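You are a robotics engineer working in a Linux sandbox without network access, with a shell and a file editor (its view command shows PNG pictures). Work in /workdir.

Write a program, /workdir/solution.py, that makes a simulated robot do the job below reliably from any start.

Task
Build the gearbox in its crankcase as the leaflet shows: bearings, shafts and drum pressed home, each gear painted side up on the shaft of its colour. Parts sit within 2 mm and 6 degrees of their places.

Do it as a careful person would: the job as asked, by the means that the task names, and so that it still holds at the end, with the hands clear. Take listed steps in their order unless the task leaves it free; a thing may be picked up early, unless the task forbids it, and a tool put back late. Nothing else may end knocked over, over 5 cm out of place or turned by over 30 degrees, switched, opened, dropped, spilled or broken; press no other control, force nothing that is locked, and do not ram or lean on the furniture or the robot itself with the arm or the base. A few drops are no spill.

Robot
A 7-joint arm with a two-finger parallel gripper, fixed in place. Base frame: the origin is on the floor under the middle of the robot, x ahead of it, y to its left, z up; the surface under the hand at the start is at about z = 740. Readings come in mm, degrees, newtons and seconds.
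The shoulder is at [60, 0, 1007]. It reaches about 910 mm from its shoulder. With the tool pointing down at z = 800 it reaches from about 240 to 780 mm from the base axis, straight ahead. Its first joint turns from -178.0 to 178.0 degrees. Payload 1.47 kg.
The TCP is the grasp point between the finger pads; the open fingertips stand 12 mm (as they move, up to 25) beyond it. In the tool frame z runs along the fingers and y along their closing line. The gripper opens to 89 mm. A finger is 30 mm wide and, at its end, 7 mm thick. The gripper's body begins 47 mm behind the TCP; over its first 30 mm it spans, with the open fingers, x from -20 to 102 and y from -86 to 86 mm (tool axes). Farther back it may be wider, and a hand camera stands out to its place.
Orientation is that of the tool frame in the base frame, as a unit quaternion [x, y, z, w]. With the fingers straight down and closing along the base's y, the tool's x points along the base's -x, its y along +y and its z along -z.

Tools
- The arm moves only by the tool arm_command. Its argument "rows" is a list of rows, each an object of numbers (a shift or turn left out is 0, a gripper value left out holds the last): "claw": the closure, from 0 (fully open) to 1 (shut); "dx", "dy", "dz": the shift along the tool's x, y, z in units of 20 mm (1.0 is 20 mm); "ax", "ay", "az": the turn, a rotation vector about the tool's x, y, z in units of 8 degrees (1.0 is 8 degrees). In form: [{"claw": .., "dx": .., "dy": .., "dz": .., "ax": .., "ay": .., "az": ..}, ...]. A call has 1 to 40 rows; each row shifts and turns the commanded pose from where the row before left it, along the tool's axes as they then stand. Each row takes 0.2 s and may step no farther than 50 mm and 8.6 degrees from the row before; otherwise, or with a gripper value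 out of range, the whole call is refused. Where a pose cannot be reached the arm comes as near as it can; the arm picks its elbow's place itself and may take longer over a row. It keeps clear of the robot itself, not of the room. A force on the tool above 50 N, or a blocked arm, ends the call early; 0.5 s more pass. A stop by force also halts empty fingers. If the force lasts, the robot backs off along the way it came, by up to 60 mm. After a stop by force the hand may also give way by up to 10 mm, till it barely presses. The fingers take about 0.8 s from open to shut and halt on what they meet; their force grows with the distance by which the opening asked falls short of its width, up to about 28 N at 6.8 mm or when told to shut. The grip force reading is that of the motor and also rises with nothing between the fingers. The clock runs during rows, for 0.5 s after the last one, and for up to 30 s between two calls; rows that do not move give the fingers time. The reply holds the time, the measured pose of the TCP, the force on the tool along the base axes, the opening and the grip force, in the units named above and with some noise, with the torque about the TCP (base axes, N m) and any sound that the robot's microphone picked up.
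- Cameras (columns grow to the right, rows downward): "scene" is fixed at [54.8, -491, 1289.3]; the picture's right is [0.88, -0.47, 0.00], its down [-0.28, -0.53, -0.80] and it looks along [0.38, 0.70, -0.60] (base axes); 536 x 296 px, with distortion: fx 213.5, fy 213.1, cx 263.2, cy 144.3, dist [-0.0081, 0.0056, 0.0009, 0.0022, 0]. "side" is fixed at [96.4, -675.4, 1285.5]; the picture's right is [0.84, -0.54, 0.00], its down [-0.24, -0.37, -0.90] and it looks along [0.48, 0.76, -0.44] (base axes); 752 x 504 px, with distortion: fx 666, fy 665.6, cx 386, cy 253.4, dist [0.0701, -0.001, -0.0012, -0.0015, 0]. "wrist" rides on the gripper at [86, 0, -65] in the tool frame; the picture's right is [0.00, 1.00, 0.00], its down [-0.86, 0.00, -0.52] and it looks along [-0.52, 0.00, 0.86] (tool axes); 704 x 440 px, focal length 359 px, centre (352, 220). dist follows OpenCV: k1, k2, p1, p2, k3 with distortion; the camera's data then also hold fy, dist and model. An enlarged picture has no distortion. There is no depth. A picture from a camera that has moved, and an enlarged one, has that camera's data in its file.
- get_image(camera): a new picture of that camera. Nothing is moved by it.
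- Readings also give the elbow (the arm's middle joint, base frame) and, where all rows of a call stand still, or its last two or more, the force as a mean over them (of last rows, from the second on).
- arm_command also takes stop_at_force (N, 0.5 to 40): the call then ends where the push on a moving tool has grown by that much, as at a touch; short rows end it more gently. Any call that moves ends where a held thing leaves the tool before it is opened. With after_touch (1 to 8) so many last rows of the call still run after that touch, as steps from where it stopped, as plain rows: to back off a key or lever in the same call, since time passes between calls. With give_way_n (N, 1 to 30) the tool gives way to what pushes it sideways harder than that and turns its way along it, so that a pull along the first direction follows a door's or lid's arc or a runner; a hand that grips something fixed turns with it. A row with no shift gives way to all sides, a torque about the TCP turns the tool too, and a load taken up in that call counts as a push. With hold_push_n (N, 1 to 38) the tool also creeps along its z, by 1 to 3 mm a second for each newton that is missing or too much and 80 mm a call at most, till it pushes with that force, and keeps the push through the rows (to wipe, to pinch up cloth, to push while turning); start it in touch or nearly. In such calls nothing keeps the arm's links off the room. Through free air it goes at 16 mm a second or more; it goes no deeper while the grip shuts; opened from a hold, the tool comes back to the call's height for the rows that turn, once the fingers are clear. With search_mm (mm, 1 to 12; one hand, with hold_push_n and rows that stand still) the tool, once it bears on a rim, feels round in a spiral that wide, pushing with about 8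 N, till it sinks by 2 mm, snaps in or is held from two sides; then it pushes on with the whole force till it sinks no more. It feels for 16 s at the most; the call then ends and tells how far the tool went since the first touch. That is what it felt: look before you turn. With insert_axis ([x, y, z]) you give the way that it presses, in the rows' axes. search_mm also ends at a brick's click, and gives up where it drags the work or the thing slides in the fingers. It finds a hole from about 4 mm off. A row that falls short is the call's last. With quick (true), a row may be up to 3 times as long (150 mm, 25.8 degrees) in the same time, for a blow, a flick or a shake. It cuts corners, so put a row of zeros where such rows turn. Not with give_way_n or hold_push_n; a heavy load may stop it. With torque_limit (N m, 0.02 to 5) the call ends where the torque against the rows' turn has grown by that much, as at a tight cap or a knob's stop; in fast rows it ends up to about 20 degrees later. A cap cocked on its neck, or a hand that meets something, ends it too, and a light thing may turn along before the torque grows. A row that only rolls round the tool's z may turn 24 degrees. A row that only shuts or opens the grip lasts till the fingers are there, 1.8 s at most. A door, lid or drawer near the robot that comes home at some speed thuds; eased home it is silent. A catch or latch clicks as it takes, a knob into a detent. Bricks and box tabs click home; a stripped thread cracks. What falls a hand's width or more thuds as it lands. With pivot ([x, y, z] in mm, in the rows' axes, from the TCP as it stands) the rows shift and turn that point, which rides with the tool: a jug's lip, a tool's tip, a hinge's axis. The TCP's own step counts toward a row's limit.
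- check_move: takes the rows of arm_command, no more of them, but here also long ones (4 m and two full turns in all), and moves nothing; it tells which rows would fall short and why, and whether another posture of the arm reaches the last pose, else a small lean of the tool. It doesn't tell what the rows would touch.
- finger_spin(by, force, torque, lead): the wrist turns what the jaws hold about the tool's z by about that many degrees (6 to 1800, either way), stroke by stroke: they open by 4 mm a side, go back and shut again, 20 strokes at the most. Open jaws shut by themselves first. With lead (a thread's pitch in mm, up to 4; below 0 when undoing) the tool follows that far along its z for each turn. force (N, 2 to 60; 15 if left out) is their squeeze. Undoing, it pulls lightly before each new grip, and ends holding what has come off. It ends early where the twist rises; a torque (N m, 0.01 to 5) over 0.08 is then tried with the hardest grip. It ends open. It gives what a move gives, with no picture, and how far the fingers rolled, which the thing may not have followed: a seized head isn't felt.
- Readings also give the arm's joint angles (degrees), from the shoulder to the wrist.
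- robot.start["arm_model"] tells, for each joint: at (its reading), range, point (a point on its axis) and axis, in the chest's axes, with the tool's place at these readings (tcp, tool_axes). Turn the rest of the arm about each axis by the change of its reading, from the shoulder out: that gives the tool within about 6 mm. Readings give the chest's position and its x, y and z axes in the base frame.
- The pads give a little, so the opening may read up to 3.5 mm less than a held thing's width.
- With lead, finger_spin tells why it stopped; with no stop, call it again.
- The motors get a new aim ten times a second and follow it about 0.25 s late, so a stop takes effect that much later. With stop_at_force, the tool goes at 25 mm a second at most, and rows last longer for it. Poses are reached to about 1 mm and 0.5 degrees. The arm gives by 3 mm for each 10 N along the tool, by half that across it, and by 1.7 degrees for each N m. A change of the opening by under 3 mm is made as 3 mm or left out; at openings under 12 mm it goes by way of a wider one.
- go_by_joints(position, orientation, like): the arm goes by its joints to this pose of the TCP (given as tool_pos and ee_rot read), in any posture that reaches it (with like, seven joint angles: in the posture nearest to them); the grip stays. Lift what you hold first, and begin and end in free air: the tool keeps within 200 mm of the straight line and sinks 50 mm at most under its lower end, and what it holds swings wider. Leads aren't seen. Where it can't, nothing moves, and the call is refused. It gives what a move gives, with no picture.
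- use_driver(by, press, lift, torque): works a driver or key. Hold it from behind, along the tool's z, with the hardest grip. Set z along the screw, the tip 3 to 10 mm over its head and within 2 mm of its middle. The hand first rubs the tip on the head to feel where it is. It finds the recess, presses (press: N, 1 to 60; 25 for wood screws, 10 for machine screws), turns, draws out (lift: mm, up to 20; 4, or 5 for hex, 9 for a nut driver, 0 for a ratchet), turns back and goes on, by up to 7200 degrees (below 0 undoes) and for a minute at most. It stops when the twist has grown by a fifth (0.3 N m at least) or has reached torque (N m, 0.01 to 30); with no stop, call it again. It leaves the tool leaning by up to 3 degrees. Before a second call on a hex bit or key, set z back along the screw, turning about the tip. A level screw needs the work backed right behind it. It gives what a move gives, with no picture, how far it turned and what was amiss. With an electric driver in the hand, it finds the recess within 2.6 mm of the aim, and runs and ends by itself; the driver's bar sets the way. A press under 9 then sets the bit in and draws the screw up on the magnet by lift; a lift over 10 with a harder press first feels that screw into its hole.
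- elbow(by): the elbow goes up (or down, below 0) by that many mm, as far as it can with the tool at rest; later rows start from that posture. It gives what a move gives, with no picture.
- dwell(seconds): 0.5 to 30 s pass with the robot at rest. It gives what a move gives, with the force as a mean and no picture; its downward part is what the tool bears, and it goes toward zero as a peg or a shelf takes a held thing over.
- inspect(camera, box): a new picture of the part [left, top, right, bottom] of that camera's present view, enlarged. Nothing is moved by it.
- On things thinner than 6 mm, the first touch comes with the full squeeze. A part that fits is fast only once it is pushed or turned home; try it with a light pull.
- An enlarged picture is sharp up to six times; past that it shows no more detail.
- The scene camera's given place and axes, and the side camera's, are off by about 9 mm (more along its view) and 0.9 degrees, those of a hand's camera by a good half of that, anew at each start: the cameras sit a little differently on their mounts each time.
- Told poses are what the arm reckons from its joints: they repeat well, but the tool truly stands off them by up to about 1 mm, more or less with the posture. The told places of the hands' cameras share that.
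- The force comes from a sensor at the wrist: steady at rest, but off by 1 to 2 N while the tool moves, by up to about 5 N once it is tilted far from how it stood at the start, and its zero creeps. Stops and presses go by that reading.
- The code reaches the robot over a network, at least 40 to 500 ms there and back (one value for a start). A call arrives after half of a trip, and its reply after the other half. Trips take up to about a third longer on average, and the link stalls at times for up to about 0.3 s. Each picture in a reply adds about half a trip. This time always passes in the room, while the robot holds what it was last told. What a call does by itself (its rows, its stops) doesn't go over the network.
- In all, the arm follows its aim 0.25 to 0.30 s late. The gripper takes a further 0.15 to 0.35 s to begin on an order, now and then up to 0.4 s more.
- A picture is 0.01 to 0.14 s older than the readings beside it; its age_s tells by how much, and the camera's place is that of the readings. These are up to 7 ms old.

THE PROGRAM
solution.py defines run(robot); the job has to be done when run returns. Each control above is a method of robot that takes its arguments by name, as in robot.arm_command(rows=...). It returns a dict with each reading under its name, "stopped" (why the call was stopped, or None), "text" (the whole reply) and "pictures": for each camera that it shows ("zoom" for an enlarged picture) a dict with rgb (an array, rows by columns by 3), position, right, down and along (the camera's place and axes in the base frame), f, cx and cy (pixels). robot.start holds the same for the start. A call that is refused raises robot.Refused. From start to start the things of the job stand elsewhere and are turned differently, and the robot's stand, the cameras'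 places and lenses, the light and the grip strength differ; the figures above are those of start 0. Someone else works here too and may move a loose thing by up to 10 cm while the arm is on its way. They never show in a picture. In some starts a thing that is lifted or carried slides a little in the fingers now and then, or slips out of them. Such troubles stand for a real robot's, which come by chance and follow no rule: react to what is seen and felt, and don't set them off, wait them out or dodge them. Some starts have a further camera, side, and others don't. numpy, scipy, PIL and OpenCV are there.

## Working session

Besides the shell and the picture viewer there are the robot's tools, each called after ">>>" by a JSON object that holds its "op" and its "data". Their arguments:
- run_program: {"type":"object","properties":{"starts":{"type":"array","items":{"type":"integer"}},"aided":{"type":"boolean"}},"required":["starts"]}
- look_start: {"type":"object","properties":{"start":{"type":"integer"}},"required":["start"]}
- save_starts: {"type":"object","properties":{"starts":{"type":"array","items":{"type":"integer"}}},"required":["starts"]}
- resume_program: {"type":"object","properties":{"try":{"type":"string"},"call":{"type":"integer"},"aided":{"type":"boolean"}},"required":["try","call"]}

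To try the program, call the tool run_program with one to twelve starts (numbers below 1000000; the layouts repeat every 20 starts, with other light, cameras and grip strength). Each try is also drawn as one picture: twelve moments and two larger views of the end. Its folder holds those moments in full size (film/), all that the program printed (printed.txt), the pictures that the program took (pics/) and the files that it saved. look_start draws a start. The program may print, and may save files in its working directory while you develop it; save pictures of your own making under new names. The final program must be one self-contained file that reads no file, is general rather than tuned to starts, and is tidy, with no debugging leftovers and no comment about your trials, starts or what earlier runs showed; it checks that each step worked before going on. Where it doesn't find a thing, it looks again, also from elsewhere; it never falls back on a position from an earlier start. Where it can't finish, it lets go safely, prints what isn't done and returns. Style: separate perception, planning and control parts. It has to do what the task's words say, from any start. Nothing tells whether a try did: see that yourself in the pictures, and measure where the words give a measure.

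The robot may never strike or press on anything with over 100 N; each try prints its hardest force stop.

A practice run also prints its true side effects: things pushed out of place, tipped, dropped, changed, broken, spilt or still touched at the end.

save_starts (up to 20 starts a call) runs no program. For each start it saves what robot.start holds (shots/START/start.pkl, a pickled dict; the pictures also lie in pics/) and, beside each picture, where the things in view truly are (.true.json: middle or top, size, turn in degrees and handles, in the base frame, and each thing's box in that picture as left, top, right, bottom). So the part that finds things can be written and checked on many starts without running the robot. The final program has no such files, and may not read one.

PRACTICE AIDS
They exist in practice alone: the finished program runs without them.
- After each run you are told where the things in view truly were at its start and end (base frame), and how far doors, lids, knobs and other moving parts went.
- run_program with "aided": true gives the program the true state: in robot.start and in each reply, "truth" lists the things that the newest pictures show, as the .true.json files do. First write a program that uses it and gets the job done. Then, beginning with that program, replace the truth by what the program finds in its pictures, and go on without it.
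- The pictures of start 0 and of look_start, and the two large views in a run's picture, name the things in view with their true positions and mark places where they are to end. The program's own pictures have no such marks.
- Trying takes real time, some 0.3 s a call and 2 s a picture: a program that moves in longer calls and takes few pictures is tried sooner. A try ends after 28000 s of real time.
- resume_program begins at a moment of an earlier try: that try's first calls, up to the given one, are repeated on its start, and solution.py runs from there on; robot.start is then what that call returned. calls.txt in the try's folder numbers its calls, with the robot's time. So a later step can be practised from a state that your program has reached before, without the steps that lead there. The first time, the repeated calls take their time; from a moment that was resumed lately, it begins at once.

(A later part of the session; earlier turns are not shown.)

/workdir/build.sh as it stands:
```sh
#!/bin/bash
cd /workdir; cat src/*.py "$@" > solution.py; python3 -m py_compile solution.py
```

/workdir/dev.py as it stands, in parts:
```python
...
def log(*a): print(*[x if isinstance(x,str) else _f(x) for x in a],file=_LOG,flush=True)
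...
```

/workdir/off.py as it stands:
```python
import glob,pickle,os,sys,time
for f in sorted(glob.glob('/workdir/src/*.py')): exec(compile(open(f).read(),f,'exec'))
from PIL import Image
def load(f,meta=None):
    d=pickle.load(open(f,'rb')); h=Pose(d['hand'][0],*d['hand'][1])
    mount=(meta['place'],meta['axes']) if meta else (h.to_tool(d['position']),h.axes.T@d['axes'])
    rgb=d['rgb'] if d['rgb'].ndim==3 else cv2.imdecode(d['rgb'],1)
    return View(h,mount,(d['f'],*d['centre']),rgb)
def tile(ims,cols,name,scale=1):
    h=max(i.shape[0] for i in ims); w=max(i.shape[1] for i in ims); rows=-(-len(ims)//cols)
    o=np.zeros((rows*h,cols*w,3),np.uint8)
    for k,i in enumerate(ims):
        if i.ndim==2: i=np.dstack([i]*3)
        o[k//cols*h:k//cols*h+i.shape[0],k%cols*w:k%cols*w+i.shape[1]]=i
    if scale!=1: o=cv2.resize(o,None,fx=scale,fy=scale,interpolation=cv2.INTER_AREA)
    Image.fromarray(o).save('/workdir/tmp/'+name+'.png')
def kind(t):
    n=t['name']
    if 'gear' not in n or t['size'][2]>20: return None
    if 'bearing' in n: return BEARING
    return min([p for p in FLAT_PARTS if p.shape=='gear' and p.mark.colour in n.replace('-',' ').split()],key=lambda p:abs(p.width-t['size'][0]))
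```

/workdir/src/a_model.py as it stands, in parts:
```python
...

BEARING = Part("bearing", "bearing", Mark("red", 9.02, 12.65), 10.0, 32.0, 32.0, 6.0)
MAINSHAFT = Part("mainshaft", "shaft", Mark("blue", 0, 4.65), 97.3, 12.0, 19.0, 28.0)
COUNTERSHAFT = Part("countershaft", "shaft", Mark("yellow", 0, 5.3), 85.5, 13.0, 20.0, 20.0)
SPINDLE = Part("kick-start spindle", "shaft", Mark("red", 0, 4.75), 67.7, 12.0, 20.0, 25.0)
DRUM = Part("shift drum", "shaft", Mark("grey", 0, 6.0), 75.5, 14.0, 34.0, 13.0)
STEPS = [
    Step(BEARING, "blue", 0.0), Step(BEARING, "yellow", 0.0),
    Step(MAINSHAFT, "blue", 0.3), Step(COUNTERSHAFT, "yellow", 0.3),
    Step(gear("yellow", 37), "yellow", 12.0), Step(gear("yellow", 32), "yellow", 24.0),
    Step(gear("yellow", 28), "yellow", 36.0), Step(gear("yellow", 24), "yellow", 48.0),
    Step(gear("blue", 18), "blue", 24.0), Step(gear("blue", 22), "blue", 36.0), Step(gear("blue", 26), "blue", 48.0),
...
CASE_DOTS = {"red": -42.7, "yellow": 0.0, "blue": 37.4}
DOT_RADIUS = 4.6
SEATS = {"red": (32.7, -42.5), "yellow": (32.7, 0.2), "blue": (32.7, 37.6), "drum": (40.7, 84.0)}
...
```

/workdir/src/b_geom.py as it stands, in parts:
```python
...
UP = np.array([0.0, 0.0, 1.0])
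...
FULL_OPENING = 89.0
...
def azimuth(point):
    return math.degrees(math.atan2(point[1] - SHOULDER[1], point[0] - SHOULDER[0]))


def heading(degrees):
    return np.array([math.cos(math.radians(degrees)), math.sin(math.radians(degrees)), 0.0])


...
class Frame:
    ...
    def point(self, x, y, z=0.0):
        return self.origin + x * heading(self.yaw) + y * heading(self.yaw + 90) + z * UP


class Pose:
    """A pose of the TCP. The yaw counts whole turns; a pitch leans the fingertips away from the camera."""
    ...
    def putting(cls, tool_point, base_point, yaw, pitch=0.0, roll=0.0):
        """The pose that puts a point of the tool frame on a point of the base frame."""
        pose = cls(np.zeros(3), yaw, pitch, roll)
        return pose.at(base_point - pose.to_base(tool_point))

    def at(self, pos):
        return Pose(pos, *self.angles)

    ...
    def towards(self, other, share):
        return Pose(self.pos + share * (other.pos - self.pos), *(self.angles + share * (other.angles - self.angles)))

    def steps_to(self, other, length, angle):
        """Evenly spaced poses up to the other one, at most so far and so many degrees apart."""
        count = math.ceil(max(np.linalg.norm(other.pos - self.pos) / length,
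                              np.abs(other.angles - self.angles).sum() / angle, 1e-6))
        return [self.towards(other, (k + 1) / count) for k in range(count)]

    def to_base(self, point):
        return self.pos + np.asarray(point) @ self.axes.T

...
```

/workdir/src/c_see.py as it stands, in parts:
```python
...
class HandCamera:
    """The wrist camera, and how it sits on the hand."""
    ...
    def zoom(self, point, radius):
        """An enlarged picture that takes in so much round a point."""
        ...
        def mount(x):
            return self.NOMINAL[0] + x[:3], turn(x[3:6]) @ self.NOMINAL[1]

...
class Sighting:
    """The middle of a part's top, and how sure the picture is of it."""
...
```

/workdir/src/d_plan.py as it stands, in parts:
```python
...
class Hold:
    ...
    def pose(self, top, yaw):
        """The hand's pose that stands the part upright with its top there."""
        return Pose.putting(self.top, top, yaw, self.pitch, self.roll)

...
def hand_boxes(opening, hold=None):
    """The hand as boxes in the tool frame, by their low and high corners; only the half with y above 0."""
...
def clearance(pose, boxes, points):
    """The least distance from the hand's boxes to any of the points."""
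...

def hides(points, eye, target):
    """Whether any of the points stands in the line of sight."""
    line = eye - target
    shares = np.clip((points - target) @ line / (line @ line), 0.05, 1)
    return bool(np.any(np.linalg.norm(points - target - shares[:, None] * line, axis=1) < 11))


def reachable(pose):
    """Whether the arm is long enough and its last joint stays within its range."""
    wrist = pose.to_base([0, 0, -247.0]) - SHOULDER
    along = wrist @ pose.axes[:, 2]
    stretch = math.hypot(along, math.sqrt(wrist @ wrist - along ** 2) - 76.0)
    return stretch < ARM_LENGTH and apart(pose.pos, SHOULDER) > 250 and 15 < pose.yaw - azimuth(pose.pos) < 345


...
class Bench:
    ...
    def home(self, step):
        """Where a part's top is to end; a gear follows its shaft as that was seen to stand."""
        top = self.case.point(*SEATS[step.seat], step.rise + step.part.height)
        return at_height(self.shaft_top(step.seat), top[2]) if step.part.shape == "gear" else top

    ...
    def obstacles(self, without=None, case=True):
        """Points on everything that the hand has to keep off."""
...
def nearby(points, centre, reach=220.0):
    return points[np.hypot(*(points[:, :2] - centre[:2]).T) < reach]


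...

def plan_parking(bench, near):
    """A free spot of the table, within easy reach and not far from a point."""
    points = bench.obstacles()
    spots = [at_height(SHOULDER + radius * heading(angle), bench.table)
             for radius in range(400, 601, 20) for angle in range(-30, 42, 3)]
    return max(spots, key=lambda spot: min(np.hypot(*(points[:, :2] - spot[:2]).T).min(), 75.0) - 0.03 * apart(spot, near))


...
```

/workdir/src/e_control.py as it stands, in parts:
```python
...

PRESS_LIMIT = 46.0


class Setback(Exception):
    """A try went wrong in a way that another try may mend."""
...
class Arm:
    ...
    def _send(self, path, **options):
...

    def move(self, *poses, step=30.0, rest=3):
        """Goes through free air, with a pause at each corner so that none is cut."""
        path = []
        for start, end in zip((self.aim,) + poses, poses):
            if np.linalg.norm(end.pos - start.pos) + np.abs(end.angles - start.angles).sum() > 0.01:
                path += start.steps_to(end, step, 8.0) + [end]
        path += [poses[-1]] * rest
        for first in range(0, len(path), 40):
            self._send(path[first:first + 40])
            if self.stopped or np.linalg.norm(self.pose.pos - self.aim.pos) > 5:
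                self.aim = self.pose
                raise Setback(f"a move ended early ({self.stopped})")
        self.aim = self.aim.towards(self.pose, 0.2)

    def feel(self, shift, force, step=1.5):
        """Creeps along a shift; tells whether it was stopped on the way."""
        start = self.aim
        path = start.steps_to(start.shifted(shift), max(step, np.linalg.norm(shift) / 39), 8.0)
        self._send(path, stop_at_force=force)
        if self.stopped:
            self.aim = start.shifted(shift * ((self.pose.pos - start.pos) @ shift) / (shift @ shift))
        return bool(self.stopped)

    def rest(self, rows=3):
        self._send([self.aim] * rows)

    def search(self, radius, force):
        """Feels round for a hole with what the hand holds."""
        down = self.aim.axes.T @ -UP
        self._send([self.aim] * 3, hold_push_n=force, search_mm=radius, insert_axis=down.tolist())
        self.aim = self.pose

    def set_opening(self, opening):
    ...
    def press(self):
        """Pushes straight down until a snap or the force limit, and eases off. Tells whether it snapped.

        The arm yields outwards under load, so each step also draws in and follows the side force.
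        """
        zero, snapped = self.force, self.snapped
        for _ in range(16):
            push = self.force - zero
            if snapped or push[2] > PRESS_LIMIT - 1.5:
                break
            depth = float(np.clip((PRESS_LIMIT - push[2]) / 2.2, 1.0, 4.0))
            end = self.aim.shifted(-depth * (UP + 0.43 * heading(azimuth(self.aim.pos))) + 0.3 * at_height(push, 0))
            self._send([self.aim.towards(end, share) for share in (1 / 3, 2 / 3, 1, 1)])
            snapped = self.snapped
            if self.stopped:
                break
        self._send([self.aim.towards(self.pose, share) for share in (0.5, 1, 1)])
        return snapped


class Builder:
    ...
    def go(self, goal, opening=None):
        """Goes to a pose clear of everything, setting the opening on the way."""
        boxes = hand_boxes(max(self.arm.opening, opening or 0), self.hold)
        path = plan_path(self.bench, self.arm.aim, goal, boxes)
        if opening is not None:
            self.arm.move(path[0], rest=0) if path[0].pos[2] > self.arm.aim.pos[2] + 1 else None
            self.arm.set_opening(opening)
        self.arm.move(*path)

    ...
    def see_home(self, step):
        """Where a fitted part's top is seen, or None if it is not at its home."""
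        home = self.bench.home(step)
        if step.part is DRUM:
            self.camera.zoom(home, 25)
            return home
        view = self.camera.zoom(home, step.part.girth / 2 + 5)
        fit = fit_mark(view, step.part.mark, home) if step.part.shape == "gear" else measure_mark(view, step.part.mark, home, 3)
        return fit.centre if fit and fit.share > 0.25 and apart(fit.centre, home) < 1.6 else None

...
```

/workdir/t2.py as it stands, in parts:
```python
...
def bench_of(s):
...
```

```bash
cd /workdir && python3 - <<'E'
p='/workdir/src/e_control.py'; s=open(p).read()
a=s.index('    def move(self'); b=s.index('    def feel(')
s=s[:a]+'''    def _follow(self, poses, step, rest):
        path = []
        for start, end in zip((self.aim,) + poses, poses):
            if np.linalg.norm(end.pos - start.pos) + np.abs(end.angles - start.angles).sum() > 0.01:
                path += start.steps_to(end, step, 8.0) + [end]
        path += [poses[-1]] * (rest if path else max(rest, 1))
        for first in range(0, len(path), 40):
            self._send(path[first:first + 40])
            if self.stopped:
                raise Setback(f"a move ended early: {self.stopped}")
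            if np.linalg.norm(self.pose.pos - self.aim.pos) > 25:
                self.aim = self.pose
                raise Setback("a move fell short")

    def move(self, *poses, step=30.0, rest=3):
        """Goes through free air, with a pause at each corner so that none is cut, and mends what it is off by."""
        self._follow(poses, step, rest)
        if np.linalg.norm(self.pose.pos - self.aim.pos) > 1.3 or np.abs(self.pose.angles - self.aim.angles).max() > 0.8:
            self.rest()
            self.aim = self.pose
            self._follow(poses[-1:], step, rest)
        self.aim = self.aim.towards(self.pose, 0.2)

'''+s[b:]
s=s.replace('''        down = self.aim.axes.T @ -UP
        self._send([self.aim] * 3, hold_push_n=force, search_mm=radius, insert_axis=down.tolist())
        self.aim = self.pose
''','''        start, zero = self.aim, self.force
        self._send([start] * 3, hold_push_n=force, search_mm=radius, insert_axis=(start.axes.T @ -UP).tolist())
        self.aim = start.at(self.pose.pos + max(self.force[2] - zero[2], 0.0) / STIFFNESS * self._into_work())
        self._ease_off()

    def _into_work(self):
        """The arm yields outwards under an upward load, so a straight push also draws in."""
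        return -UP - 0.43 * heading(azimuth(self.aim.pos))

    def _ease_off(self):
        self._send([self.aim.towards(self.aim.at(self.pose.pos), share) for share in (0.5, 1, 1, 1)])
''')
s=s.replace('''        """Pushes straight down until a snap or the force limit, and eases off. Tells whether it snapped.

        The arm yields outwards under load, so each step also draws in and follows the side force.
        """''','''        """Pushes down, following the side force, until a snap or the force limit. Tells whether it snapped."""''')
s=s.replace("-depth * (UP + 0.43 * heading(azimuth(self.aim.pos))) + 0.3","depth * self._into_work() + 0.3")
s=s.replace("        self._send([self.aim.towards(self.pose, share) for share in (0.5, 1, 1)])\n","        self._ease_off()\n")
s=s.replace("PRESS_LIMIT = 46.0\n","PRESS_LIMIT = 46.0\nSTIFFNESS = 1.25    # of the arm pushing down at the case, in N for each mm\n")
s=s.replace('''            self.arm.move(path[0], rest=0) if path[0].pos[2] > self.arm.aim.pos[2] + 1 else None
''','''            if path[0].pos[2] > self.arm.aim.pos[2] + 1:
                self.arm.move(path[0], rest=0)
''')
open(p,'w').write(s)
p='/workdir/src/a_model.py'; s=open(p).read()
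s=s.replace("9.02, 12.65","9.01, 12.87").replace("DOT_RADIUS = 4.6","DOT_RADIUS = 4.85").replace('"blue", 0, 4.65','"blue", 0, 4.68').replace('"yellow", 0, 5.3)','"yellow", 0, 5.35)').replace('"red", 0, 4.75','"red", 0, 4.8')
open(p,'w').write(s)
E
cat > sum.sh <<'E'
#!/bin/bash
# one line a step: holds, stops, searches, snaps
for d in "$@"; do echo "== $d"; python3 - $d <<'P'
import re,sys
L=open(sys.argv[1]+'/log.txt').read().split('\n'); cur=None; out=[]; h0=None; fmax=0
import os
V=os.environ.get('V')
for l in L:
    if l.startswith('> carry_out'): cur=[l.split(None,2)[2],False]; out.append(cur); continue
    if cur is None:
        if 'RAISED' in l or 'Error' in l: print(l)
        continue
    m=re.match(r'< take True H\(\[(.*?)\] p(\S+)',l)
    if m: h0=[float(x) for x in m[1].split(',')]+[float(m[2])]; cur.append('p%s'%m[2])
    m=re.match(r'< check_hold \S+ H\(\[(.*?)\] p(\S+)',l)
    if m and h0:
        h=[float(x) for x in m[1].split(',')]+[float(m[2])]; d=[a-b for a,b in zip(h,h0)]
        cur.append('d(%.1f %.1f %.1f %.0f)'%tuple(d))
        if max(map(abs,d[:3]))>1 or abs(d[3])>1.5: cur[1]=True
    if l.startswith('< take False'): cur.append('MISS'); cur[1]=True
    if 'RAISED' in l and ('!'+l[l.index('RAISED')+7:][:110]) not in cur: cur.append('!'+l[l.index('RAISED')+7:][:110]); cur[1]=True
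    if 'search=' in l: cur.append('search'+(re.search(r'touch: (.*)',l) or [0,''])[1][:24].replace(' ','')); cur[1]|=bool(V)
    m=re.search(r'F \[\S+,\S+,(\S+?)\].*heard: (.*)',l)
    if m: cur.append('%s@%s'%(m[2][:30],m[1])); cur[1]|=not m[2].startswith('snap')
    if l.startswith('< press False'): cur.append('NOSNAP'); cur[1]=True
    if l.startswith(('> take_stock','> park','> rescue','> turn_over','> stand_up')): cur.append(l.split()[1].upper()); cur[1]=True
    if l.startswith('< see_home None'): cur.append('NOTHOME'); cur[1]=True
    if 'Error' in l: cur.append(l); cur[1]=True
for c in out:
    if c[1] or V: print('  ',c[0],' '.join(c[2:]))
print('   steps',len(out),'searches',sum('search=' in l for l in L))
P
done
E
chmod +x sum.sh; ./build.sh dev.py && echo ok
```

```text
ok
```

>>> {"op": "run_program", "data": {"starts": [42,43,44,45]}}

```text
start 42: the program ran to its end; ended at 421 s after 215 calls; force stops 0; side effects: none; picture: runs/010_start42/film.png
truly, at the start (base frame, mm): biggest yellow-ringed gear middle [768.0, 351.0, 746.0], turned -85.0 degrees; big yellow-ringed gear middle [459.0, 119.0, 746.0], turned -63.0 degrees; small yellow-ringed gear middle [667.0, 211.0, 746.0], turned -90.0 degrees; smallest yellow-ringed gear middle [530.0, 287.0, 746.0], turned -100.0 degrees; small blue-ringed gear middle [582.0, -134.0, 746.0], turned -84.0 degrees; medium blue-ringed gear middle [666.0, 293.0, 746.0], turned -74.0 degrees; big blue-ringed gear middle [657.0, -102.0, 746.0], turned -93.0 degrees; red-ringed gear middle [546.0, -282.0, 746.0], turned -73.0 degrees; gearbox bearing middle [518.0, -147.0, 745.0], turned -111.0 degrees; gearbox bearing middle [478.0, -80.0, 745.0], turned -62.0 degrees; mainshaft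 middle [740.0, -140.0, 793.0], turned -90.0 degrees; countershaft middle [740.0, -190.0, 787.0], turned -90.0 degrees; kick-start spindle middle [740.0, -240.0, 778.0], turned -90.0 degrees; shift drum middle [740.0, -295.0, 782.0], turned -90.0 degrees
truly, at the end (base frame, mm): biggest yellow-ringed gear middle [635.0, 37.0, 803.0], turned -37.0 degrees; big yellow-ringed gear middle [635.0, 38.0, 815.0], turned -63.0 degrees; small yellow-ringed gear middle [635.0, 37.0, 827.0], turned -90.0 degrees; smallest yellow-ringed gear middle [635.0, 37.0, 839.0], turned -101.0 degrees; small blue-ringed gear middle [635.0, 75.0, 815.0], turned -82.0 degrees; medium blue-ringed gear middle [666.0, 293.0, 746.0], turned -74.0 degrees; big blue-ringed gear middle [657.0, -102.0, 746.0], turned -93.0 degrees; red-ringed gear middle [546.0, -282.0, 746.0], turned -73.0 degrees; gearbox bearing middle [635.0, 75.0, 790.0], turned -109.0 degrees; gearbox bearing middle [635.0, 37.0, 790.0], turned -62.0 degrees; mainshaft middle [635.0, 75.0, 834.0], turned -90.0 degrees; countershaft middle [635.0, 37.0, 828.0], turned -101.0 degrees; kick-start spindle middle [740.0, -240.0, 778.0], turned -90.0 degrees; shift drum middle [740.0, -295.0, 782.0], turned -90.0 degrees; leaflet middle [872.0, -43.0, 873.0], turned -89.0 degrees
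Stopped: the blue gear with 18 teeth is not seen to be home. Not fitted: blue gear with 22 teeth, blue gear with 26 teeth, kick-start spindle, red gear with 20 teeth, shift drum.

start 43: the program ran to its end; ended at 457 s after 229 calls; force stops 0; side effects: none; picture: runs/010_start43/film.png
truly, at the start (base frame, mm): biggest yellow-ringed gear middle [816.0, 198.0, 746.0], turned -86.0 degrees; big yellow-ringed gear middle [562.0, 241.0, 746.0], turned -124.0 degrees; small yellow-ringed gear middle [707.0, 258.0, 746.0], turned -70.0 degrees; smallest yellow-ringed gear middle [567.0, 424.0, 746.0], turned -100.0 degrees; small blue-ringed gear middle [645.0, -181.0, 746.0], turned -97.0 degrees; medium blue-ringed gear middle [496.0, 323.0, 746.0], turned -86.0 degrees; big blue-ringed gear middle [670.0, -129.0, 746.0], turned -88.0 degrees; red-ringed gear middle [667.0, -316.0, 746.0], turned -108.0 degrees; gearbox bearing middle [590.0, -121.0, 745.0], turned -65.0 degrees; gearbox bearing middle [527.0, -70.0, 745.0], turned -119.0 degrees; mainshaft middle [740.0, -140.0, 793.0], turned -90.0 degrees; countershaft middle [740.0, -190.0, 787.0], turned -90.0 degrees; kick-start spindle middle [740.0, -240.0, 778.0], turned -90.0 degrees; shift drum middle [740.0, -295.0, 782.0], turned -90.0 degrees
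truly, at the end (base frame, mm): biggest yellow-ringed gear middle [635.0, 37.0, 803.0], turned -25.0 degrees; big yellow-ringed gear middle [635.0, 37.0, 815.0], turned -125.0 degrees; small yellow-ringed gear middle [635.0, 37.0, 827.0], turned -71.0 degrees; smallest yellow-ringed gear middle [635.0, 37.0, 839.0], turned -106.0 degrees; small blue-ringed gear middle [635.0, 75.0, 815.0], turned -98.0 degrees; medium blue-ringed gear middle [496.0, 323.0, 746.0], turned -86.0 degrees; big blue-ringed gear middle [670.0, -129.0, 746.0], turned -88.0 degrees; red-ringed gear middle [667.0, -316.0, 746.0], turned -108.0 degrees; gearbox bearing middle [635.0, 75.0, 790.0], turned -61.0 degrees; gearbox bearing middle [635.0, 37.0, 790.0], turned -112.0 degrees; mainshaft middle [635.0, 75.0, 834.0], turned -90.0 degrees; countershaft middle [635.0, 37.0, 828.0], turned -132.0 degrees; kick-start spindle middle [740.0, -240.0, 778.0], turned -90.0 degrees; shift drum middle [740.0, -295.0, 782.0], turned -90.0 degrees
Trying again: a move ended early: stopped in row 3: the held thing left the tool; the commanded pose is now the measured one.
Stopped: the blue gear with 18 teeth is not seen to be home. Not fitted: blue gear with 22 teeth, blue gear with 26 teeth, kick-start spindle, red gear with 20 teeth, shift drum.

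start 44: the program ran to its end; ended at 394 s after 204 calls; force stops 0; side effects: none; picture: runs/010_start44/film.png
truly, at the start (base frame, mm): biggest yellow-ringed gear middle [702.0, 347.0, 746.0], turned -76.0 degrees; big yellow-ringed gear middle [498.0, 120.0, 746.0], turned -108.0 degrees; small yellow-ringed gear middle [618.0, 223.0, 746.0], turned -105.0 degrees; smallest yellow-ringed gear middle [567.0, 437.0, 746.0], turned -91.0 degrees; small blue-ringed gear middle [626.0, -158.0, 746.0], turned -81.0 degrees; medium blue-ringed gear middle [540.0, 197.0, 746.0], turned -81.0 degrees; big blue-ringed gear middle [532.0, -69.0, 746.0], turned -113.0 degrees; red-ringed gear middle [661.0, -318.0, 746.0], turned -109.0 degrees; gearbox bearing middle [682.0, -106.0, 745.0], turned -118.0 degrees; gearbox bearing middle [584.0, -211.0, 745.0], turned -87.0 degrees; mainshaft middle [740.0, -140.0, 793.0], turned -90.0 degrees; countershaft middle [740.0, -190.0, 787.0], turned -90.0 degrees; kick-start spindle middle [740.0, -240.0, 778.0], turned -90.0 degrees; shift drum middle [740.0, -295.0, 782.0], turned -90.0 degrees; leaflet middle [896.0, 98.0, 873.0], turned -95.0 degrees
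truly, at the end (base frame, mm): biggest yellow-ringed gear middle [635.0, 37.0, 803.0], turned -51.0 degrees; big yellow-ringed gear middle [635.0, 37.0, 815.0], turned -144.0 degrees; small yellow-ringed gear middle [635.0, 37.0, 827.0], turned -105.0 degrees; smallest yellow-ringed gear middle [635.0, 37.0, 839.0], turned -91.0 degrees; small blue-ringed gear middle [635.0, 75.0, 815.0], turned -81.0 degrees; medium blue-ringed gear middle [540.0, 197.0, 746.0], turned -81.0 degrees; big blue-ringed gear middle [532.0, -69.0, 746.0], turned -113.0 degrees; red-ringed gear middle [661.0, -318.0, 746.0], turned -109.0 degrees; gearbox bearing middle [635.0, 75.0, 790.0], turned 19.0 degrees; gearbox bearing middle [635.0, 37.0, 790.0], turned -87.0 degrees; mainshaft middle [635.0, 75.0, 834.0], turned -90.0 degrees; countershaft middle [635.0, 37.0, 828.0], turned -126.0 degrees; kick-start spindle middle [740.0, -240.0, 778.0], turned -90.0 degrees; shift drum middle [740.0, -295.0, 782.0], turned -90.0 degrees
Stopped: the blue gear with 18 teeth is not seen to be home. Not fitted: blue gear with 22 teeth, blue gear with 26 teeth, kick-start spindle, red gear with 20 teeth, shift drum.

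start 45: the program ran to its end; ended at 407 s after 196 calls; force stops 0; side effects: none; picture: runs/010_start45/film.png
truly, at the start (base frame, mm): biggest yellow-ringed gear middle [682.0, 309.0, 746.0], turned -108.0 degrees; big yellow-ringed gear middle [513.0, 129.0, 746.0], turned -99.0 degrees; small yellow-ringed gear middle [740.0, 204.0, 746.0], turned -78.0 degrees; smallest yellow-ringed gear middle [659.0, 389.0, 746.0], turned -121.0 degrees; small blue-ringed gear middle [787.0, -91.0, 746.0], turned -54.0 degrees; medium blue-ringed gear middle [520.0, 298.0, 746.0], turned -115.0 degrees; big blue-ringed gear middle [672.0, -108.0, 746.0], turned -102.0 degrees; red-ringed gear middle [558.0, -269.0, 746.0], turned -99.0 degrees; gearbox bearing middle [463.0, -49.0, 745.0], turned -90.0 degrees; gearbox bearing middle [515.0, -93.0, 745.0], turned -77.0 degrees; mainshaft middle [740.0, -140.0, 793.0], turned -90.0 degrees; countershaft middle [740.0, -190.0, 787.0], turned -90.0 degrees; kick-start spindle middle [740.0, -240.0, 778.0], turned -90.0 degrees; shift drum middle [740.0, -295.0, 782.0], turned -90.0 degrees
truly, at the end (base frame, mm): biggest yellow-ringed gear middle [635.0, 37.0, 803.0], turned -107.0 degrees; big yellow-ringed gear middle [635.0, 37.0, 815.0], turned -135.0 degrees; small yellow-ringed gear middle [635.0, 38.0, 827.0], turned -78.0 degrees; smallest yellow-ringed gear middle [635.0, 37.0, 839.0], turned -121.0 degrees; small blue-ringed gear middle [635.0, 75.0, 815.0], turned 18.0 degrees; medium blue-ringed gear middle [520.0, 298.0, 746.0], turned -115.0 degrees; big blue-ringed gear middle [672.0, -108.0, 746.0], turned -102.0 degrees; red-ringed gear middle [558.0, -269.0, 746.0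], turned -99.0 degrees; gearbox bearing middle [635.0, 37.0, 790.0], turned -92.0 degrees; gearbox bearing middle [635.0, 75.0, 790.0], turned -76.0 degrees; mainshaft middle [635.0, 75.0, 834.0], turned -90.0 degrees; countershaft middle [635.0, 37.0, 828.0], turned -138.0 degrees; kick-start spindle middle [740.0, -240.0, 778.0], turned -90.0 degrees; shift drum middle [740.0, -295.0, 782.0], turned -90.0 degrees
Stopped: the blue gear with 18 teeth is not seen to be home. Not fitted: blue gear with 22 teeth, blue gear with 26 teeth, kick-start spindle, red gear with 20 teeth, shift drum.
```

```bash
cd /workdir && V=1 ./sum.sh runs/010_start4*; grep -n -B12 -A30 'held thing left' runs/010_start43/log.txt | grep -v 'view \|#[0-9]* \(ins\|get\)$' | cut -c1-170 | head -34; python3 - <<'E'
exec(open('/workdir/off.py').read())
ims=[load(sorted(glob.glob('runs/010_start%d/v*_see_home.pkl'%s))[-1]).rgb for s in (42,43,45)]
tile([cv2.resize(i,(528,330),interpolation=cv2.INTER_AREA) for i in ims],3,'a')
E
```

```text
== runs/010_start42
   bearing>blue p0.0 d(0.3 -0.1 0.0 0) snap@25.3
   bearing>yellow p0.0 d(-0.4 -0.1 0.0 0) snap@29.7
   mainshaft>blue p0.0 d(-0.9 -0.1 0.0 0) snap@23.3
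   countershaft>yellow p-4.0 d(0.1 -0.1 0.0 0) snap@12.1
   yellow37>yellow p20.0 d(-0.1 -0.1 0.0 0)
   yellow32>yellow p0.0 d(0.3 -0.1 0.0 0) search[-0.6,0.0,-0.1]
   yellow28>yellow p0.0 d(-0.1 -0.1 0.0 0)
   yellow24>yellow p0.0 d(-0.2 -0.1 0.0 0)
   blue18>blue p0.0 d(-0.0 -0.1 0.0 0) NOTHOME !Unfinished('the blue gear with 18 teeth is not seen to be home')
   steps 9 searches 1
== runs/010_start43
   bearing>blue MISS p0.0 d(-0.4 0.3 0.0 0) snap@19.5
   bearing>yellow p0.0 d(-0.4 0.2 0.0 0) snap@19.1
   mainshaft>blue p0.0 d(-0.2 0.3 0.0 0) snap@12.5
   countershaft>yellow p-2.0 d(-0.1 0.3 0.0 0) snap@21.2
   yellow37>yellow p18.0 d(-0.1 0.3 0.0 0)
   yellow32>yellow p0.0 d(-0.1 0.2 0.0 0)
   yellow28>yellow p0.0 d(-0.2 0.3 0.0 0)
   yellow24>yellow !Setback('a move ended early: stopped in row 3: the held thing left the tool; the commanded pose is now the mea TAKE_STOCK p0.0 d(-0.4 0.3 0.0 0)
   blue18>blue p0.0 d(-0.2 0.2 0.0 0) NOTHOME !Unfinished('the blue gear with 18 teeth is not seen to be home')
   steps 9 searches 0
== runs/010_start44
   bearing>blue p4.0 d(-0.0 0.1 0.0 0) snap@19.0
   bearing>yellow p0.0 d(0.0 0.1 0.0 0) snap@35.3
   mainshaft>blue p0.0 d(-0.5 0.1 0.0 0) snap@12.2
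   countershaft>yellow p-2.0 d(-0.5 -0.0 -0.0 0) snap@17.1
   yellow37>yellow p6.0 d(-0.2 0.1 0.0 0)
   yellow32>yellow p0.0 d(-0.2 0.1 0.0 0)
   yellow28>yellow p0.0 d(-0.3 0.1 0.0 0)
   yellow24>yellow p0.0 d(-0.4 0.1 0.0 0)
   blue18>blue p0.0 d(0.1 0.1 0.0 0) search[-0.7,0.1,0.1] NOTHOME !Unfinished('the blue gear with 18 teeth is not seen to be home')
   steps 9 searches 1
== runs/010_start45
   bearing>blue p0.0 d(0.2 0.1 0.0 0) snap@19.1
   bearing>yellow p0.0 d(0.2 0.1 0.0 0) snap@15.2
   mainshaft>blue p0.0 d(-0.7 0.1 0.0 0) snap@16.9
   countershaft>yellow p-2.0 d(-0.4 0.1 -0.0 0) snap@16.6
   yellow37>yellow p0.0 d(0.0 0.1 0.0 0)
   yellow32>yellow p0.0 d(-0.5 0.1 0.0 0)
   yellow28>yellow p2.0 d(-0.4 0.1 0.0 0)
   yellow24>yellow p2.0 d(0.1 0.1 0.0 0)
   blue18>blue p6.0 d(-0.2 0.1 0.0 0) NOTHOME !Unfinished('the blue gear with 18 teeth is not seen to be home')
   steps 9 searches 0
358-  #173 346 arm  n3 P[567.4,425.1,811.4][90.0,-0.0,0.2] F [-0.2,0.2,0.1] w 46.10  mean force: [-0.15, 0.14, 0.03]
359-  #174 348 arm  n5 P[567.1,423.8,812.0][90.0,-0.0,-0.3] F [0.0,-0.1,-0.1] w 46.10  mean force: [-0.18, -0.05, 0.1]
364-< measure_mark Fit([566.47,424.08,752.1] M9.23/11.74 1.00)
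365-< look_closely Fit([566.47,424.08,752.1] M9.23/11.74 1.00)
366-  #177 350 arm  n5 P[566.6,423.2,784.8][90.0,-0.0,-0.3] F [0.0,-0.2,-0.2] w 46.10  mean force: [0.0, 0.08, -0.19]
367-  #178 352 arm stop_a=6 n5 P[566.2,423.9,766.6][90.2,-0.0,-0.3] F [0.1,0.2,0.4] w 46.10 
368-  #179 354 arm  n4 P[566.4,423.9,766.9][90.0,-0.0,-0.3] F [0.0,-0.1,0.5] w 34.90  mean force: [0.04, 0.09, 0.31]
369-  #180 356 arm stop_a=15 n6 P[566.1,423.7,780.7][90.0,0.1,-0.4] F [-0.1,-0.2,-0.2] w 34.90 
370:  #181 358 arm  n3 P[566.2,423.6,812.0][90.2,0.1,-0.1] F [0.0,0.2,0.2] w 0.00 stopped in row 3: the held thing left the tool; the commanded pose is now the measured o
371:< take RAISED Setback('a move ended early: stopped in row 3: the held thing left the tool; the commanded pose is now the measured one')
372:< fetch RAISED Setback('a move ended early: stopped in row 3: the held thing left the tool; the commanded pose is now the measured one')
373-  #182 359 arm  n5 P[566.1,423.6,831.8][90.2,-0.0,0.0] F [0.1,0.0,0.4] w 0.00  mean force: [-0.16, -0.12, 0.4]
374-> fetch  yellow24>yellow
375-  #183 364 arm  n19 P[474.3,346.3,1019.9][129.7,-15.0,0.1] F [-0.2,0.4,-0.2] w 0.00  mean force: [-0.2, 0.23, -0.14]
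376-  #184 366 arm  n6 P[392.7,425.5,1020.4][142.1,-15.0,0.1] F [0.1,0.2,0.2] w 88.70  mean force: [-0.39, 0.2, 0.11]
379-  #186 369 arm  n8 P[507.9,302.1,1020.4][124.1,-15.1,0.0] F [-0.1,0.1,0.3] w 88.70  mean force: [0.04, -0.04, 0.12]
382-  #188 371 arm  n8 P[578.8,149.4,1020.2][105.9,-15.0,-0.1] F [-0.1,0.1,-0.1] w 88.70  mean force: [-0.04, -0.16, 0.02]
385-  #190 374 arm  n8 P[599.0,-18.8,1019.9][88.0,-15.0,-0.0] F [-0.3,0.2,-0.3] w 88.70  mean force: [-0.11, -0.12, -0.1]
388-  #192 377 arm  n8 P[566.5,-184.6,1020.1][69.8,-15.0,0.1] F [-0.2,0.0,0.2] w 88.70  mean force: [-0.17, -0.15, 0.16]
391-  #194 380 arm  n8 P[485.1,-332.4,1020.4][51.9,-15.1,-0.1] F [-0.3,0.1,0.2] w 88.70  mean force: [-0.33, -0.16, 0.07]
394-> take_stock  [     ]
395-< take_stock F([740.61,-190.57,740.1] -0.10) F([892.34,-11.93,740.1] 8.00) [S(kick-start spindle [740.5,-240.6,812.3] 1.00) S(shift drum [740.4,-295.6,820.1] 1.00) S(
396-< locate S(yellow24 [570.9,422.5,752.1] 0.99)
397-> take  S(yellow24 [570.9,422.5,752.1] 0.99) G(P[570.9,422.5,766.7][90.0,0.0,0.0] o46 c25.0)
398-  #196 391 arm  n38 P[570.3,423.0,811.9][90.2,0.0,0.2] F [-0.2,0.0,0.4] w 46.10  mean force: [-0.08, -0.02, 0.11]
```

View /workdir/tmp/a.png

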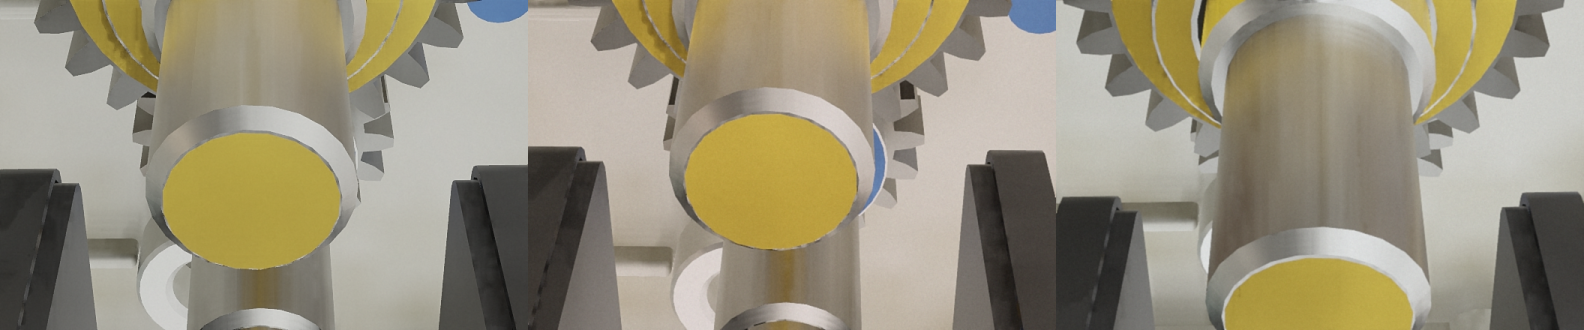

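```bash
cd /workdir && python3 - <<'E'
p='/workdir/src/d_plan.py'; s=open(p).read()
a=s.index('def plan_parking')
s=s[:a]+'''def plan_look(bench, target, eye, near_yaw):
    """A pose from which the camera at eye has a clear, slanting view of what is round a point."""
    points = nearby(bench.obstacles(), target, 300)
    screens = points[(np.hypot(*(points - target)[:, :2].T) > 13) & (points[:, 2] > target[2] + 4)]
    poses = []
    for distance, yaw in itertools.product((150, 180, 210, 250), range(-60, 420, 15)):
        place = target + distance * (math.cos(0.55) * UP - math.sin(0.55) * heading(yaw))
        poses.append((0.5 * distance + abs(yaw - near_yaw), Pose.putting(eye, place, yaw)))
    free = (pose for _, pose in sorted(poses, key=lambda entry: entry[0])
            if reachable(pose) and clearance(pose, hand_boxes(FULL_OPENING), points) > 12)
    return next((pose for pose in free if not hides(screens, pose.to_base(eye), target, 14)), None)


'''+s[a:]
s=s.replace("def hides(points, eye, target):","def hides(points, eye, target, radius=11.0):").replace("axis=1) < 11))","axis=1) < radius))")
open(p,'w').write(s)
p='/workdir/src/e_control.py'; s=open(p).read()
s=s.replace('''        view = self.camera.zoom(home, step.part.girth / 2 + 5)
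        fit =''','''        if step.part.shape == "gear":
            self.go(plan_look(self.bench, home, self.camera.mount[0], self.arm.aim.yaw))
        view = self.camera.zoom(home, step.part.girth / 2 + 5)
        fit =''')
open(p,'w').write(s)
E
cat > /tmp/t.py <<'E'
import sys; sys.argv=['x']; __name__='t'
exec(open('/workdir/t2.py').read())
b=bench_of(2)
for st in STEPS:
    b.fitted[st]=Sighting(st.part,b.home(st))
    if st.part.shape=='gear': p=plan_look(b,b.home(st),HandCamera.NOMINAL[0],90); print(st.part.name,p.pos.round(),p.yaw)
E
python3 /tmp/t.py; ./build.sh dev.py
```

```text
yellow gear with 37 teeth [635.  45. 872.] 90.0
yellow gear with 32 teeth [635.  45. 884.] 90.0
yellow gear with 28 teeth [635.  45. 896.] 90.0
yellow gear with 24 teeth [635.  45. 908.] 90.0
blue gear with 18 teeth [642.  73. 909.] 165.0
blue gear with 22 teeth [641.  81. 896.] 45.0
blue gear with 26 teeth [639.  82. 908.] 60.0
red gear with 20 teeth [635.   3. 872.] 90.0
```

>>> {"op": "run_program", "data": {"starts": [46,47,48,49,50,51]}}

```text
start 46: the program ran to its end; ended at 558 s after 299 calls; force stops 0; side effects: none; picture: runs/011_start46/film.png
truly, at the start (base frame, mm): biggest yellow-ringed gear middle [679.0, 343.0, 746.0], turned -74.0 degrees; big yellow-ringed gear middle [547.0, 187.0, 746.0], turned -115.0 degrees; small yellow-ringed gear middle [675.0, 259.0, 746.0], turned -122.0 degrees; smallest yellow-ringed gear middle [557.0, 422.0, 746.0], turned -104.0 degrees; small blue-ringed gear middle [606.0, -209.0, 746.0], turned -95.0 degrees; medium blue-ringed gear middle [536.0, 336.0, 746.0], turned -74.0 degrees; big blue-ringed gear middle [659.0, -149.0, 746.0], turned -78.0 degrees; red-ringed gear middle [499.0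, -286.0, 746.0], turned -64.0 degrees; gearbox bearing middle [584.0, -121.0, 745.0], turned -130.0 degrees; gearbox bearing middle [496.0, -120.0, 745.0], turned -56.0 degrees; mainshaft middle [740.0, -140.0, 793.0], turned -90.0 degrees; countershaft middle [740.0, -190.0, 787.0], turned -90.0 degrees; kick-start spindle middle [740.0, -240.0, 778.0], turned -90.0 degrees; shift drum middle [740.0, -295.0, 782.0], turned -90.0 degrees
truly, at the end (base frame, mm): biggest yellow-ringed gear middle [635.0, 37.0, 803.0], turned -75.0 degrees; big yellow-ringed gear middle [635.0, 37.0, 815.0], turned -121.0 degrees; small yellow-ringed gear middle [635.0, 37.0, 827.0], turned -122.0 degrees; smallest yellow-ringed gear middle [635.0, 38.0, 839.0], turned -105.0 degrees; small blue-ringed gear middle [635.0, 75.0, 815.0], turned -101.0 degrees; medium blue-ringed gear middle [635.0, 75.0, 827.0], turned -74.0 degrees; big blue-ringed gear middle [635.0, 75.0, 839.0], turned -77.0 degrees; red-ringed gear middle [635.0, -5.0, 803.0], turned -64.0 degrees; gearbox bearing middle [635.0, 75.0, 790.0], turned -131.0 degrees; gearbox bearing middle [635.0, 37.0, 790.0], turned -56.0 degrees; mainshaft middle [635.0, 75.0, 834.0], turned -90.0 degrees; countershaft middle [635.0, 37.0, 828.0], turned -126.0 degrees; kick-start spindle middle [635.0, -6.0, 819.0], turned -138.0 degrees; shift drum middle [643.0, 121.0, 823.0], turned -125.0 degrees
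The gearbox is built.

start 47: the program ran to its end; ended at 596 s after 319 calls; force stops 0; side effects: none; picture: runs/011_start47/film.png
truly, at the start (base frame, mm): biggest yellow-ringed gear middle [672.0, 332.0, 746.0], turned -94.0 degrees; big yellow-ringed gear middle [499.0, 117.0, 746.0], turned -52.0 degrees; small yellow-ringed gear middle [620.0, 251.0, 746.0], turned -86.0 degrees; smallest yellow-ringed gear middle [472.0, 407.0, 746.0], turned -87.0 degrees; small blue-ringed gear middle [560.0, -116.0, 746.0], turned -110.0 degrees; medium blue-ringed gear middle [601.0, 349.0, 746.0], turned -63.0 degrees; big blue-ringed gear middle [666.0, -104.0, 746.0], turned -111.0 degrees; red-ringed gear middle [533.0, -202.0, 746.0], turned -59.0 degrees; gearbox bearing middle [521.0, -51.0, 745.0], turned -119.0 degrees; gearbox bearing middle [607.0, -170.0, 745.0], turned -82.0 degrees; mainshaft middle [740.0, -140.0, 793.0], turned -90.0 degrees; countershaft middle [740.0, -190.0, 787.0], turned -90.0 degrees; kick-start spindle middle [740.0, -240.0, 778.0], turned -90.0 degrees; shift drum middle [740.0, -295.0, 782.0], turned -90.0 degrees
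truly, at the end (base frame, mm): biggest yellow-ringed gear middle [635.0, 37.0, 803.0], turned -98.0 degrees; big yellow-ringed gear middle [635.0, 38.0, 815.0], turned -87.0 degrees; small yellow-ringed gear middle [635.0, 38.0, 827.0], turned -85.0 degrees; smallest yellow-ringed gear middle [635.0, 37.0, 839.0], turned -86.0 degrees; small blue-ringed gear middle [635.0, 75.0, 815.0], turned -107.0 degrees; medium blue-ringed gear middle [635.0, 75.0, 827.0], turned -63.0 degrees; big blue-ringed gear middle [635.0, 75.0, 839.0], turned -111.0 degrees; red-ringed gear middle [635.0, -5.0, 803.0], turned -58.0 degrees; gearbox bearing middle [635.0, 37.0, 790.0], turned -95.0 degrees; gearbox bearing middle [635.0, 75.0, 790.0], turned -81.0 degrees; mainshaft middle [635.0, 75.0, 834.0], turned -90.0 degrees; countershaft middle [635.0, 38.0, 828.0], turned -132.0 degrees; kick-start spindle middle [635.0, -5.0, 819.0], turned -137.0 degrees; shift drum middle [643.0, 121.0, 823.0], turned -125.0 degrees
The gearbox is built.

start 48: the program ran to its end; ended at 804 s after 349 calls; force stops 0; side effects: none; picture: runs/011_start48/film.png
truly, at the start (base frame, mm): biggest yellow-ringed gear middle [688.0, 346.0, 746.0], turned -113.0 degrees; big yellow-ringed gear middle [502.0, 163.0, 746.0], turned -88.0 degrees; small yellow-ringed gear middle [625.0, 235.0, 746.0], turned -122.0 degrees; smallest yellow-ringed gear middle [600.0, 415.0, 746.0], turned -82.0 degrees; small blue-ringed gear middle [666.0, -210.0, 746.0], turned -66.0 degrees; medium blue-ringed gear middle [548.0, 229.0, 746.0], turned -61.0 degrees; big blue-ringed gear middle [677.0, -145.0, 746.0], turned -108.0 degrees; red-ringed gear middle [593.0, -268.0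, 746.0], turned -96.0 degrees; gearbox bearing middle [614.0, -132.0, 745.0], turned -87.0 degrees; gearbox bearing middle [501.0, -120.0, 745.0], turned -118.0 degrees; mainshaft middle [740.0, -140.0, 793.0], turned -90.0 degrees; countershaft middle [740.0, -190.0, 787.0], turned -90.0 degrees; kick-start spindle middle [740.0, -240.0, 778.0], turned -90.0 degrees; shift drum middle [740.0, -295.0, 782.0], turned -90.0 degrees
truly, at the end (base frame, mm): biggest yellow-ringed gear middle [635.0, 37.0, 803.0], turned -82.0 degrees; big yellow-ringed gear middle [635.0, 37.0, 815.0], turned -95.0 degrees; small yellow-ringed gear middle [635.0, 37.0, 827.0], turned -122.0 degrees; smallest yellow-ringed gear middle [635.0, 38.0, 839.0], turned -78.0 degrees; small blue-ringed gear middle [635.0, 75.0, 815.0], turned -73.0 degrees; medium blue-ringed gear middle [635.0, 75.0, 827.0], turned -62.0 degrees; big blue-ringed gear middle [635.0, 75.0, 839.0], turned -51.0 degrees; red-ringed gear middle [635.0, -6.0, 803.0], turned -126.0 degrees; gearbox bearing middle [635.0, 75.0, 790.0], turned -81.0 degrees; gearbox bearing middle [635.0, 37.0, 790.0], turned -118.0 degrees; mainshaft middle [635.0, 75.0, 834.0], turned -90.0 degrees; countershaft middle [635.0, 37.0, 828.0], turned -132.0 degrees; kick-start spindle middle [635.0, -6.0, 819.0], turned -144.0 degrees; shift drum middle [643.0, 121.0, 823.0], turned -134.0 degrees
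Trying again: a move ended early: stopped in row 3: the held thing left the tool; the commanded pose is now the measured one.
Trying again: a move ended early: stopped in row 9: the held thing left the tool; the commanded pose is now the measured one.
The gearbox is built.

start 49: the program ran to its end; ended at 388 s after 195 calls; force stops 0; side effects: none; picture: runs/011_start49/film.png
truly, at the start (base frame, mm): biggest yellow-ringed gear middle [812.0, 293.0, 746.0], turned -91.0 degrees; big yellow-ringed gear middle [579.0, 211.0, 746.0], turned -69.0 degrees; small yellow-ringed gear middle [757.0, 110.0, 746.0], turned -62.0 degrees; smallest yellow-ringed gear middle [651.0, 298.0, 746.0], turned -98.0 degrees; small blue-ringed gear middle [585.0, -119.0, 746.0], turned -104.0 degrees; medium blue-ringed gear middle [704.0, 209.0, 746.0], turned -51.0 degrees; big blue-ringed gear middle [673.0, -143.0, 746.0], turned -97.0 degrees; red-ringed gear middle [532.0, -244.0, 746.0], turned -91.0 degrees; gearbox bearing middle [522.0, -118.0, 745.0], turned -73.0 degrees; gearbox bearing middle [604.0, -181.0, 745.0], turned -107.0 degrees; mainshaft middle [740.0, -140.0, 793.0], turned -90.0 degrees; countershaft middle [740.0, -190.0, 787.0], turned -90.0 degrees; kick-start spindle middle [740.0, -240.0, 778.0], turned -90.0 degrees; shift drum middle [740.0, -295.0, 782.0], turned -90.0 degrees
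truly, at the end (base frame, mm): biggest yellow-ringed gear middle [812.0, 293.0, 746.0], turned -91.0 degrees; big yellow-ringed gear middle [579.0, 211.0, 746.0], turned -69.0 degrees; small yellow-ringed gear middle [757.0, 110.0, 746.0], turned -62.0 degrees; smallest yellow-ringed gear middle [651.0, 298.0, 746.0], turned -98.0 degrees; small blue-ringed gear middle [585.0, -119.0, 746.0], turned -104.0 degrees; medium blue-ringed gear middle [704.0, 209.0, 746.0], turned -51.0 degrees; big blue-ringed gear middle [673.0, -143.0, 746.0], turned -97.0 degrees; red-ringed gear middle [532.0, -244.0, 746.0], turned -91.0 degrees; gearbox bearing middle [635.0, 75.0, 790.0], turned -74.0 degrees; gearbox bearing middle [635.0, 37.0, 790.0], turned 6.0 degrees; mainshaft middle [635.0, 75.0, 834.0], turned -90.0 degrees; countershaft middle [635.0, 37.0, 828.0], turned -133.0 degrees; kick-start spindle middle [740.0, -240.0, 778.0], turned -90.0 degrees; shift drum middle [740.0, -295.0, 782.0], turned -90.0 degrees
Trying again: a move ended early: stopped in row 4: the held thing left the tool; the commanded pose is now the measured one.
Trying again: the bearing left the fingers.
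Stopped: the countershaft is not seen to be home. Not fitted: yellow gear with 37 teeth, yellow gear with 32 teeth, yellow gear with 28 teeth, yellow gear with 24 teeth, blue gear with 18 teeth, blue gear with 22 teeth, blue gear with 26 teeth, kick-start spindle, red gear with 20 teeth, shift drum.

start 50: the program ran to its end; ended at 650 s after 315 calls; force stops 0; side effects: none; picture: runs/011_start50/film.png
truly, at the start (base frame, mm): biggest yellow-ringed gear middle [763.0, 345.0, 746.0], turned -88.0 degrees; big yellow-ringed gear middle [519.0, 197.0, 746.0], turned -101.0 degrees; small yellow-ringed gear middle [685.0, 230.0, 746.0], turned -113.0 degrees; smallest yellow-ringed gear middle [645.0, 422.0, 746.0], turned -93.0 degrees; small blue-ringed gear middle [686.0, -216.0, 746.0], turned -96.0 degrees; medium blue-ringed gear middle [539.0, 288.0, 746.0], turned -87.0 degrees; big blue-ringed gear middle [533.0, -8.0, 746.0], turned -59.0 degrees; red-ringed gear middle [506.0, -238.0, 746.0], turned -75.0 degrees; gearbox bearing middle [489.0, -129.0, 745.0], turned -58.0 degrees; gearbox bearing middle [564.0, -140.0, 745.0], turned -69.0 degrees; mainshaft middle [740.0, -140.0, 793.0], turned -90.0 degrees; countershaft middle [740.0, -190.0, 787.0], turned -90.0 degrees; kick-start spindle middle [740.0, -240.0, 778.0], turned -90.0 degrees; shift drum middle [740.0, -295.0, 782.0], turned -90.0 degrees
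truly, at the end (base frame, mm): biggest yellow-ringed gear middle [635.0, 37.0, 803.0], turned -51.0 degrees; big yellow-ringed gear middle [635.0, 37.0, 815.0], turned -102.0 degrees; small yellow-ringed gear middle [635.0, 38.0, 827.0], turned -113.0 degrees; smallest yellow-ringed gear middle [635.0, 38.0, 839.0], turned -87.0 degrees; small blue-ringed gear middle [635.0, 75.0, 815.0], turned -16.0 degrees; medium blue-ringed gear middle [635.0, 75.0, 827.0], turned -86.0 degrees; big blue-ringed gear middle [635.0, 75.0, 839.0], turned -6.0 degrees; red-ringed gear middle [635.0, -5.0, 803.0], turned -75.0 degrees; gearbox bearing middle [635.0, 37.0, 790.0], turned -58.0 degrees; gearbox bearing middle [635.0, 75.0, 790.0], turned -72.0 degrees; mainshaft middle [635.0, 75.0, 834.0], turned -90.0 degrees; countershaft middle [635.0, 37.0, 828.0], turned -105.0 degrees; kick-start spindle middle [635.0, -6.0, 819.0], turned -138.0 degrees; shift drum middle [643.0, 121.0, 823.0], turned -132.0 degrees
The gearbox is built.

start 51: the program ran to its end; ended at 648 s after 349 calls; force stops 0; side effects: none; picture: runs/011_start51/film.png
truly, at the start (base frame, mm): biggest yellow-ringed gear middle [792.0, 233.0, 746.0], turned -126.0 degrees; big yellow-ringed gear middle [542.0, 212.0, 746.0], turned -114.0 degrees; small yellow-ringed gear middle [626.0, 259.0, 746.0], turned -96.0 degrees; smallest yellow-ringed gear middle [530.0, 313.0, 746.0], turned -107.0 degrees; small blue-ringed gear middle [597.0, -202.0, 746.0], turned -102.0 degrees; medium blue-ringed gear middle [699.0, 289.0, 746.0], turned -75.0 degrees; big blue-ringed gear middle [644.0, -136.0, 746.0], turned -78.0 degrees; red-ringed gear middle [613.0, -260.0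, 746.0], turned -84.0 degrees; gearbox bearing middle [517.0, -62.0, 745.0], turned -120.0 degrees; gearbox bearing middle [463.0, -136.0, 745.0], turned -103.0 degrees; mainshaft middle [740.0, -140.0, 793.0], turned -90.0 degrees; countershaft middle [740.0, -190.0, 787.0], turned -90.0 degrees; kick-start spindle middle [740.0, -240.0, 778.0], turned -90.0 degrees; shift drum middle [740.0, -295.0, 782.0], turned -90.0 degrees
truly, at the end (base frame, mm): biggest yellow-ringed gear middle [635.0, 37.0, 803.0], turned -45.0 degrees; big yellow-ringed gear middle [635.0, 37.0, 815.0], turned -114.0 degrees; small yellow-ringed gear middle [635.0, 37.0, 827.0], turned -96.0 degrees; smallest yellow-ringed gear middle [635.0, 37.0, 839.0], turned -107.0 degrees; small blue-ringed gear middle [635.0, 75.0, 815.0], turned -104.0 degrees; medium blue-ringed gear middle [635.0, 75.0, 827.0], turned -75.0 degrees; big blue-ringed gear middle [635.0, 75.0, 839.0], turned -76.0 degrees; red-ringed gear middle [635.0, -6.0, 803.0], turned -83.0 degrees; gearbox bearing middle [635.0, 75.0, 790.0], turned -113.0 degrees; gearbox bearing middle [635.0, 37.0, 790.0], turned -105.0 degrees; mainshaft middle [635.0, 75.0, 834.0], turned -90.0 degrees; countershaft middle [635.0, 37.0, 828.0], turned -126.0 degrees; kick-start spindle middle [635.0, -6.0, 819.0], turned -139.0 degrees; shift drum middle [643.0, 121.0, 823.0], turned -135.0 degrees
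The gearbox is built.
```

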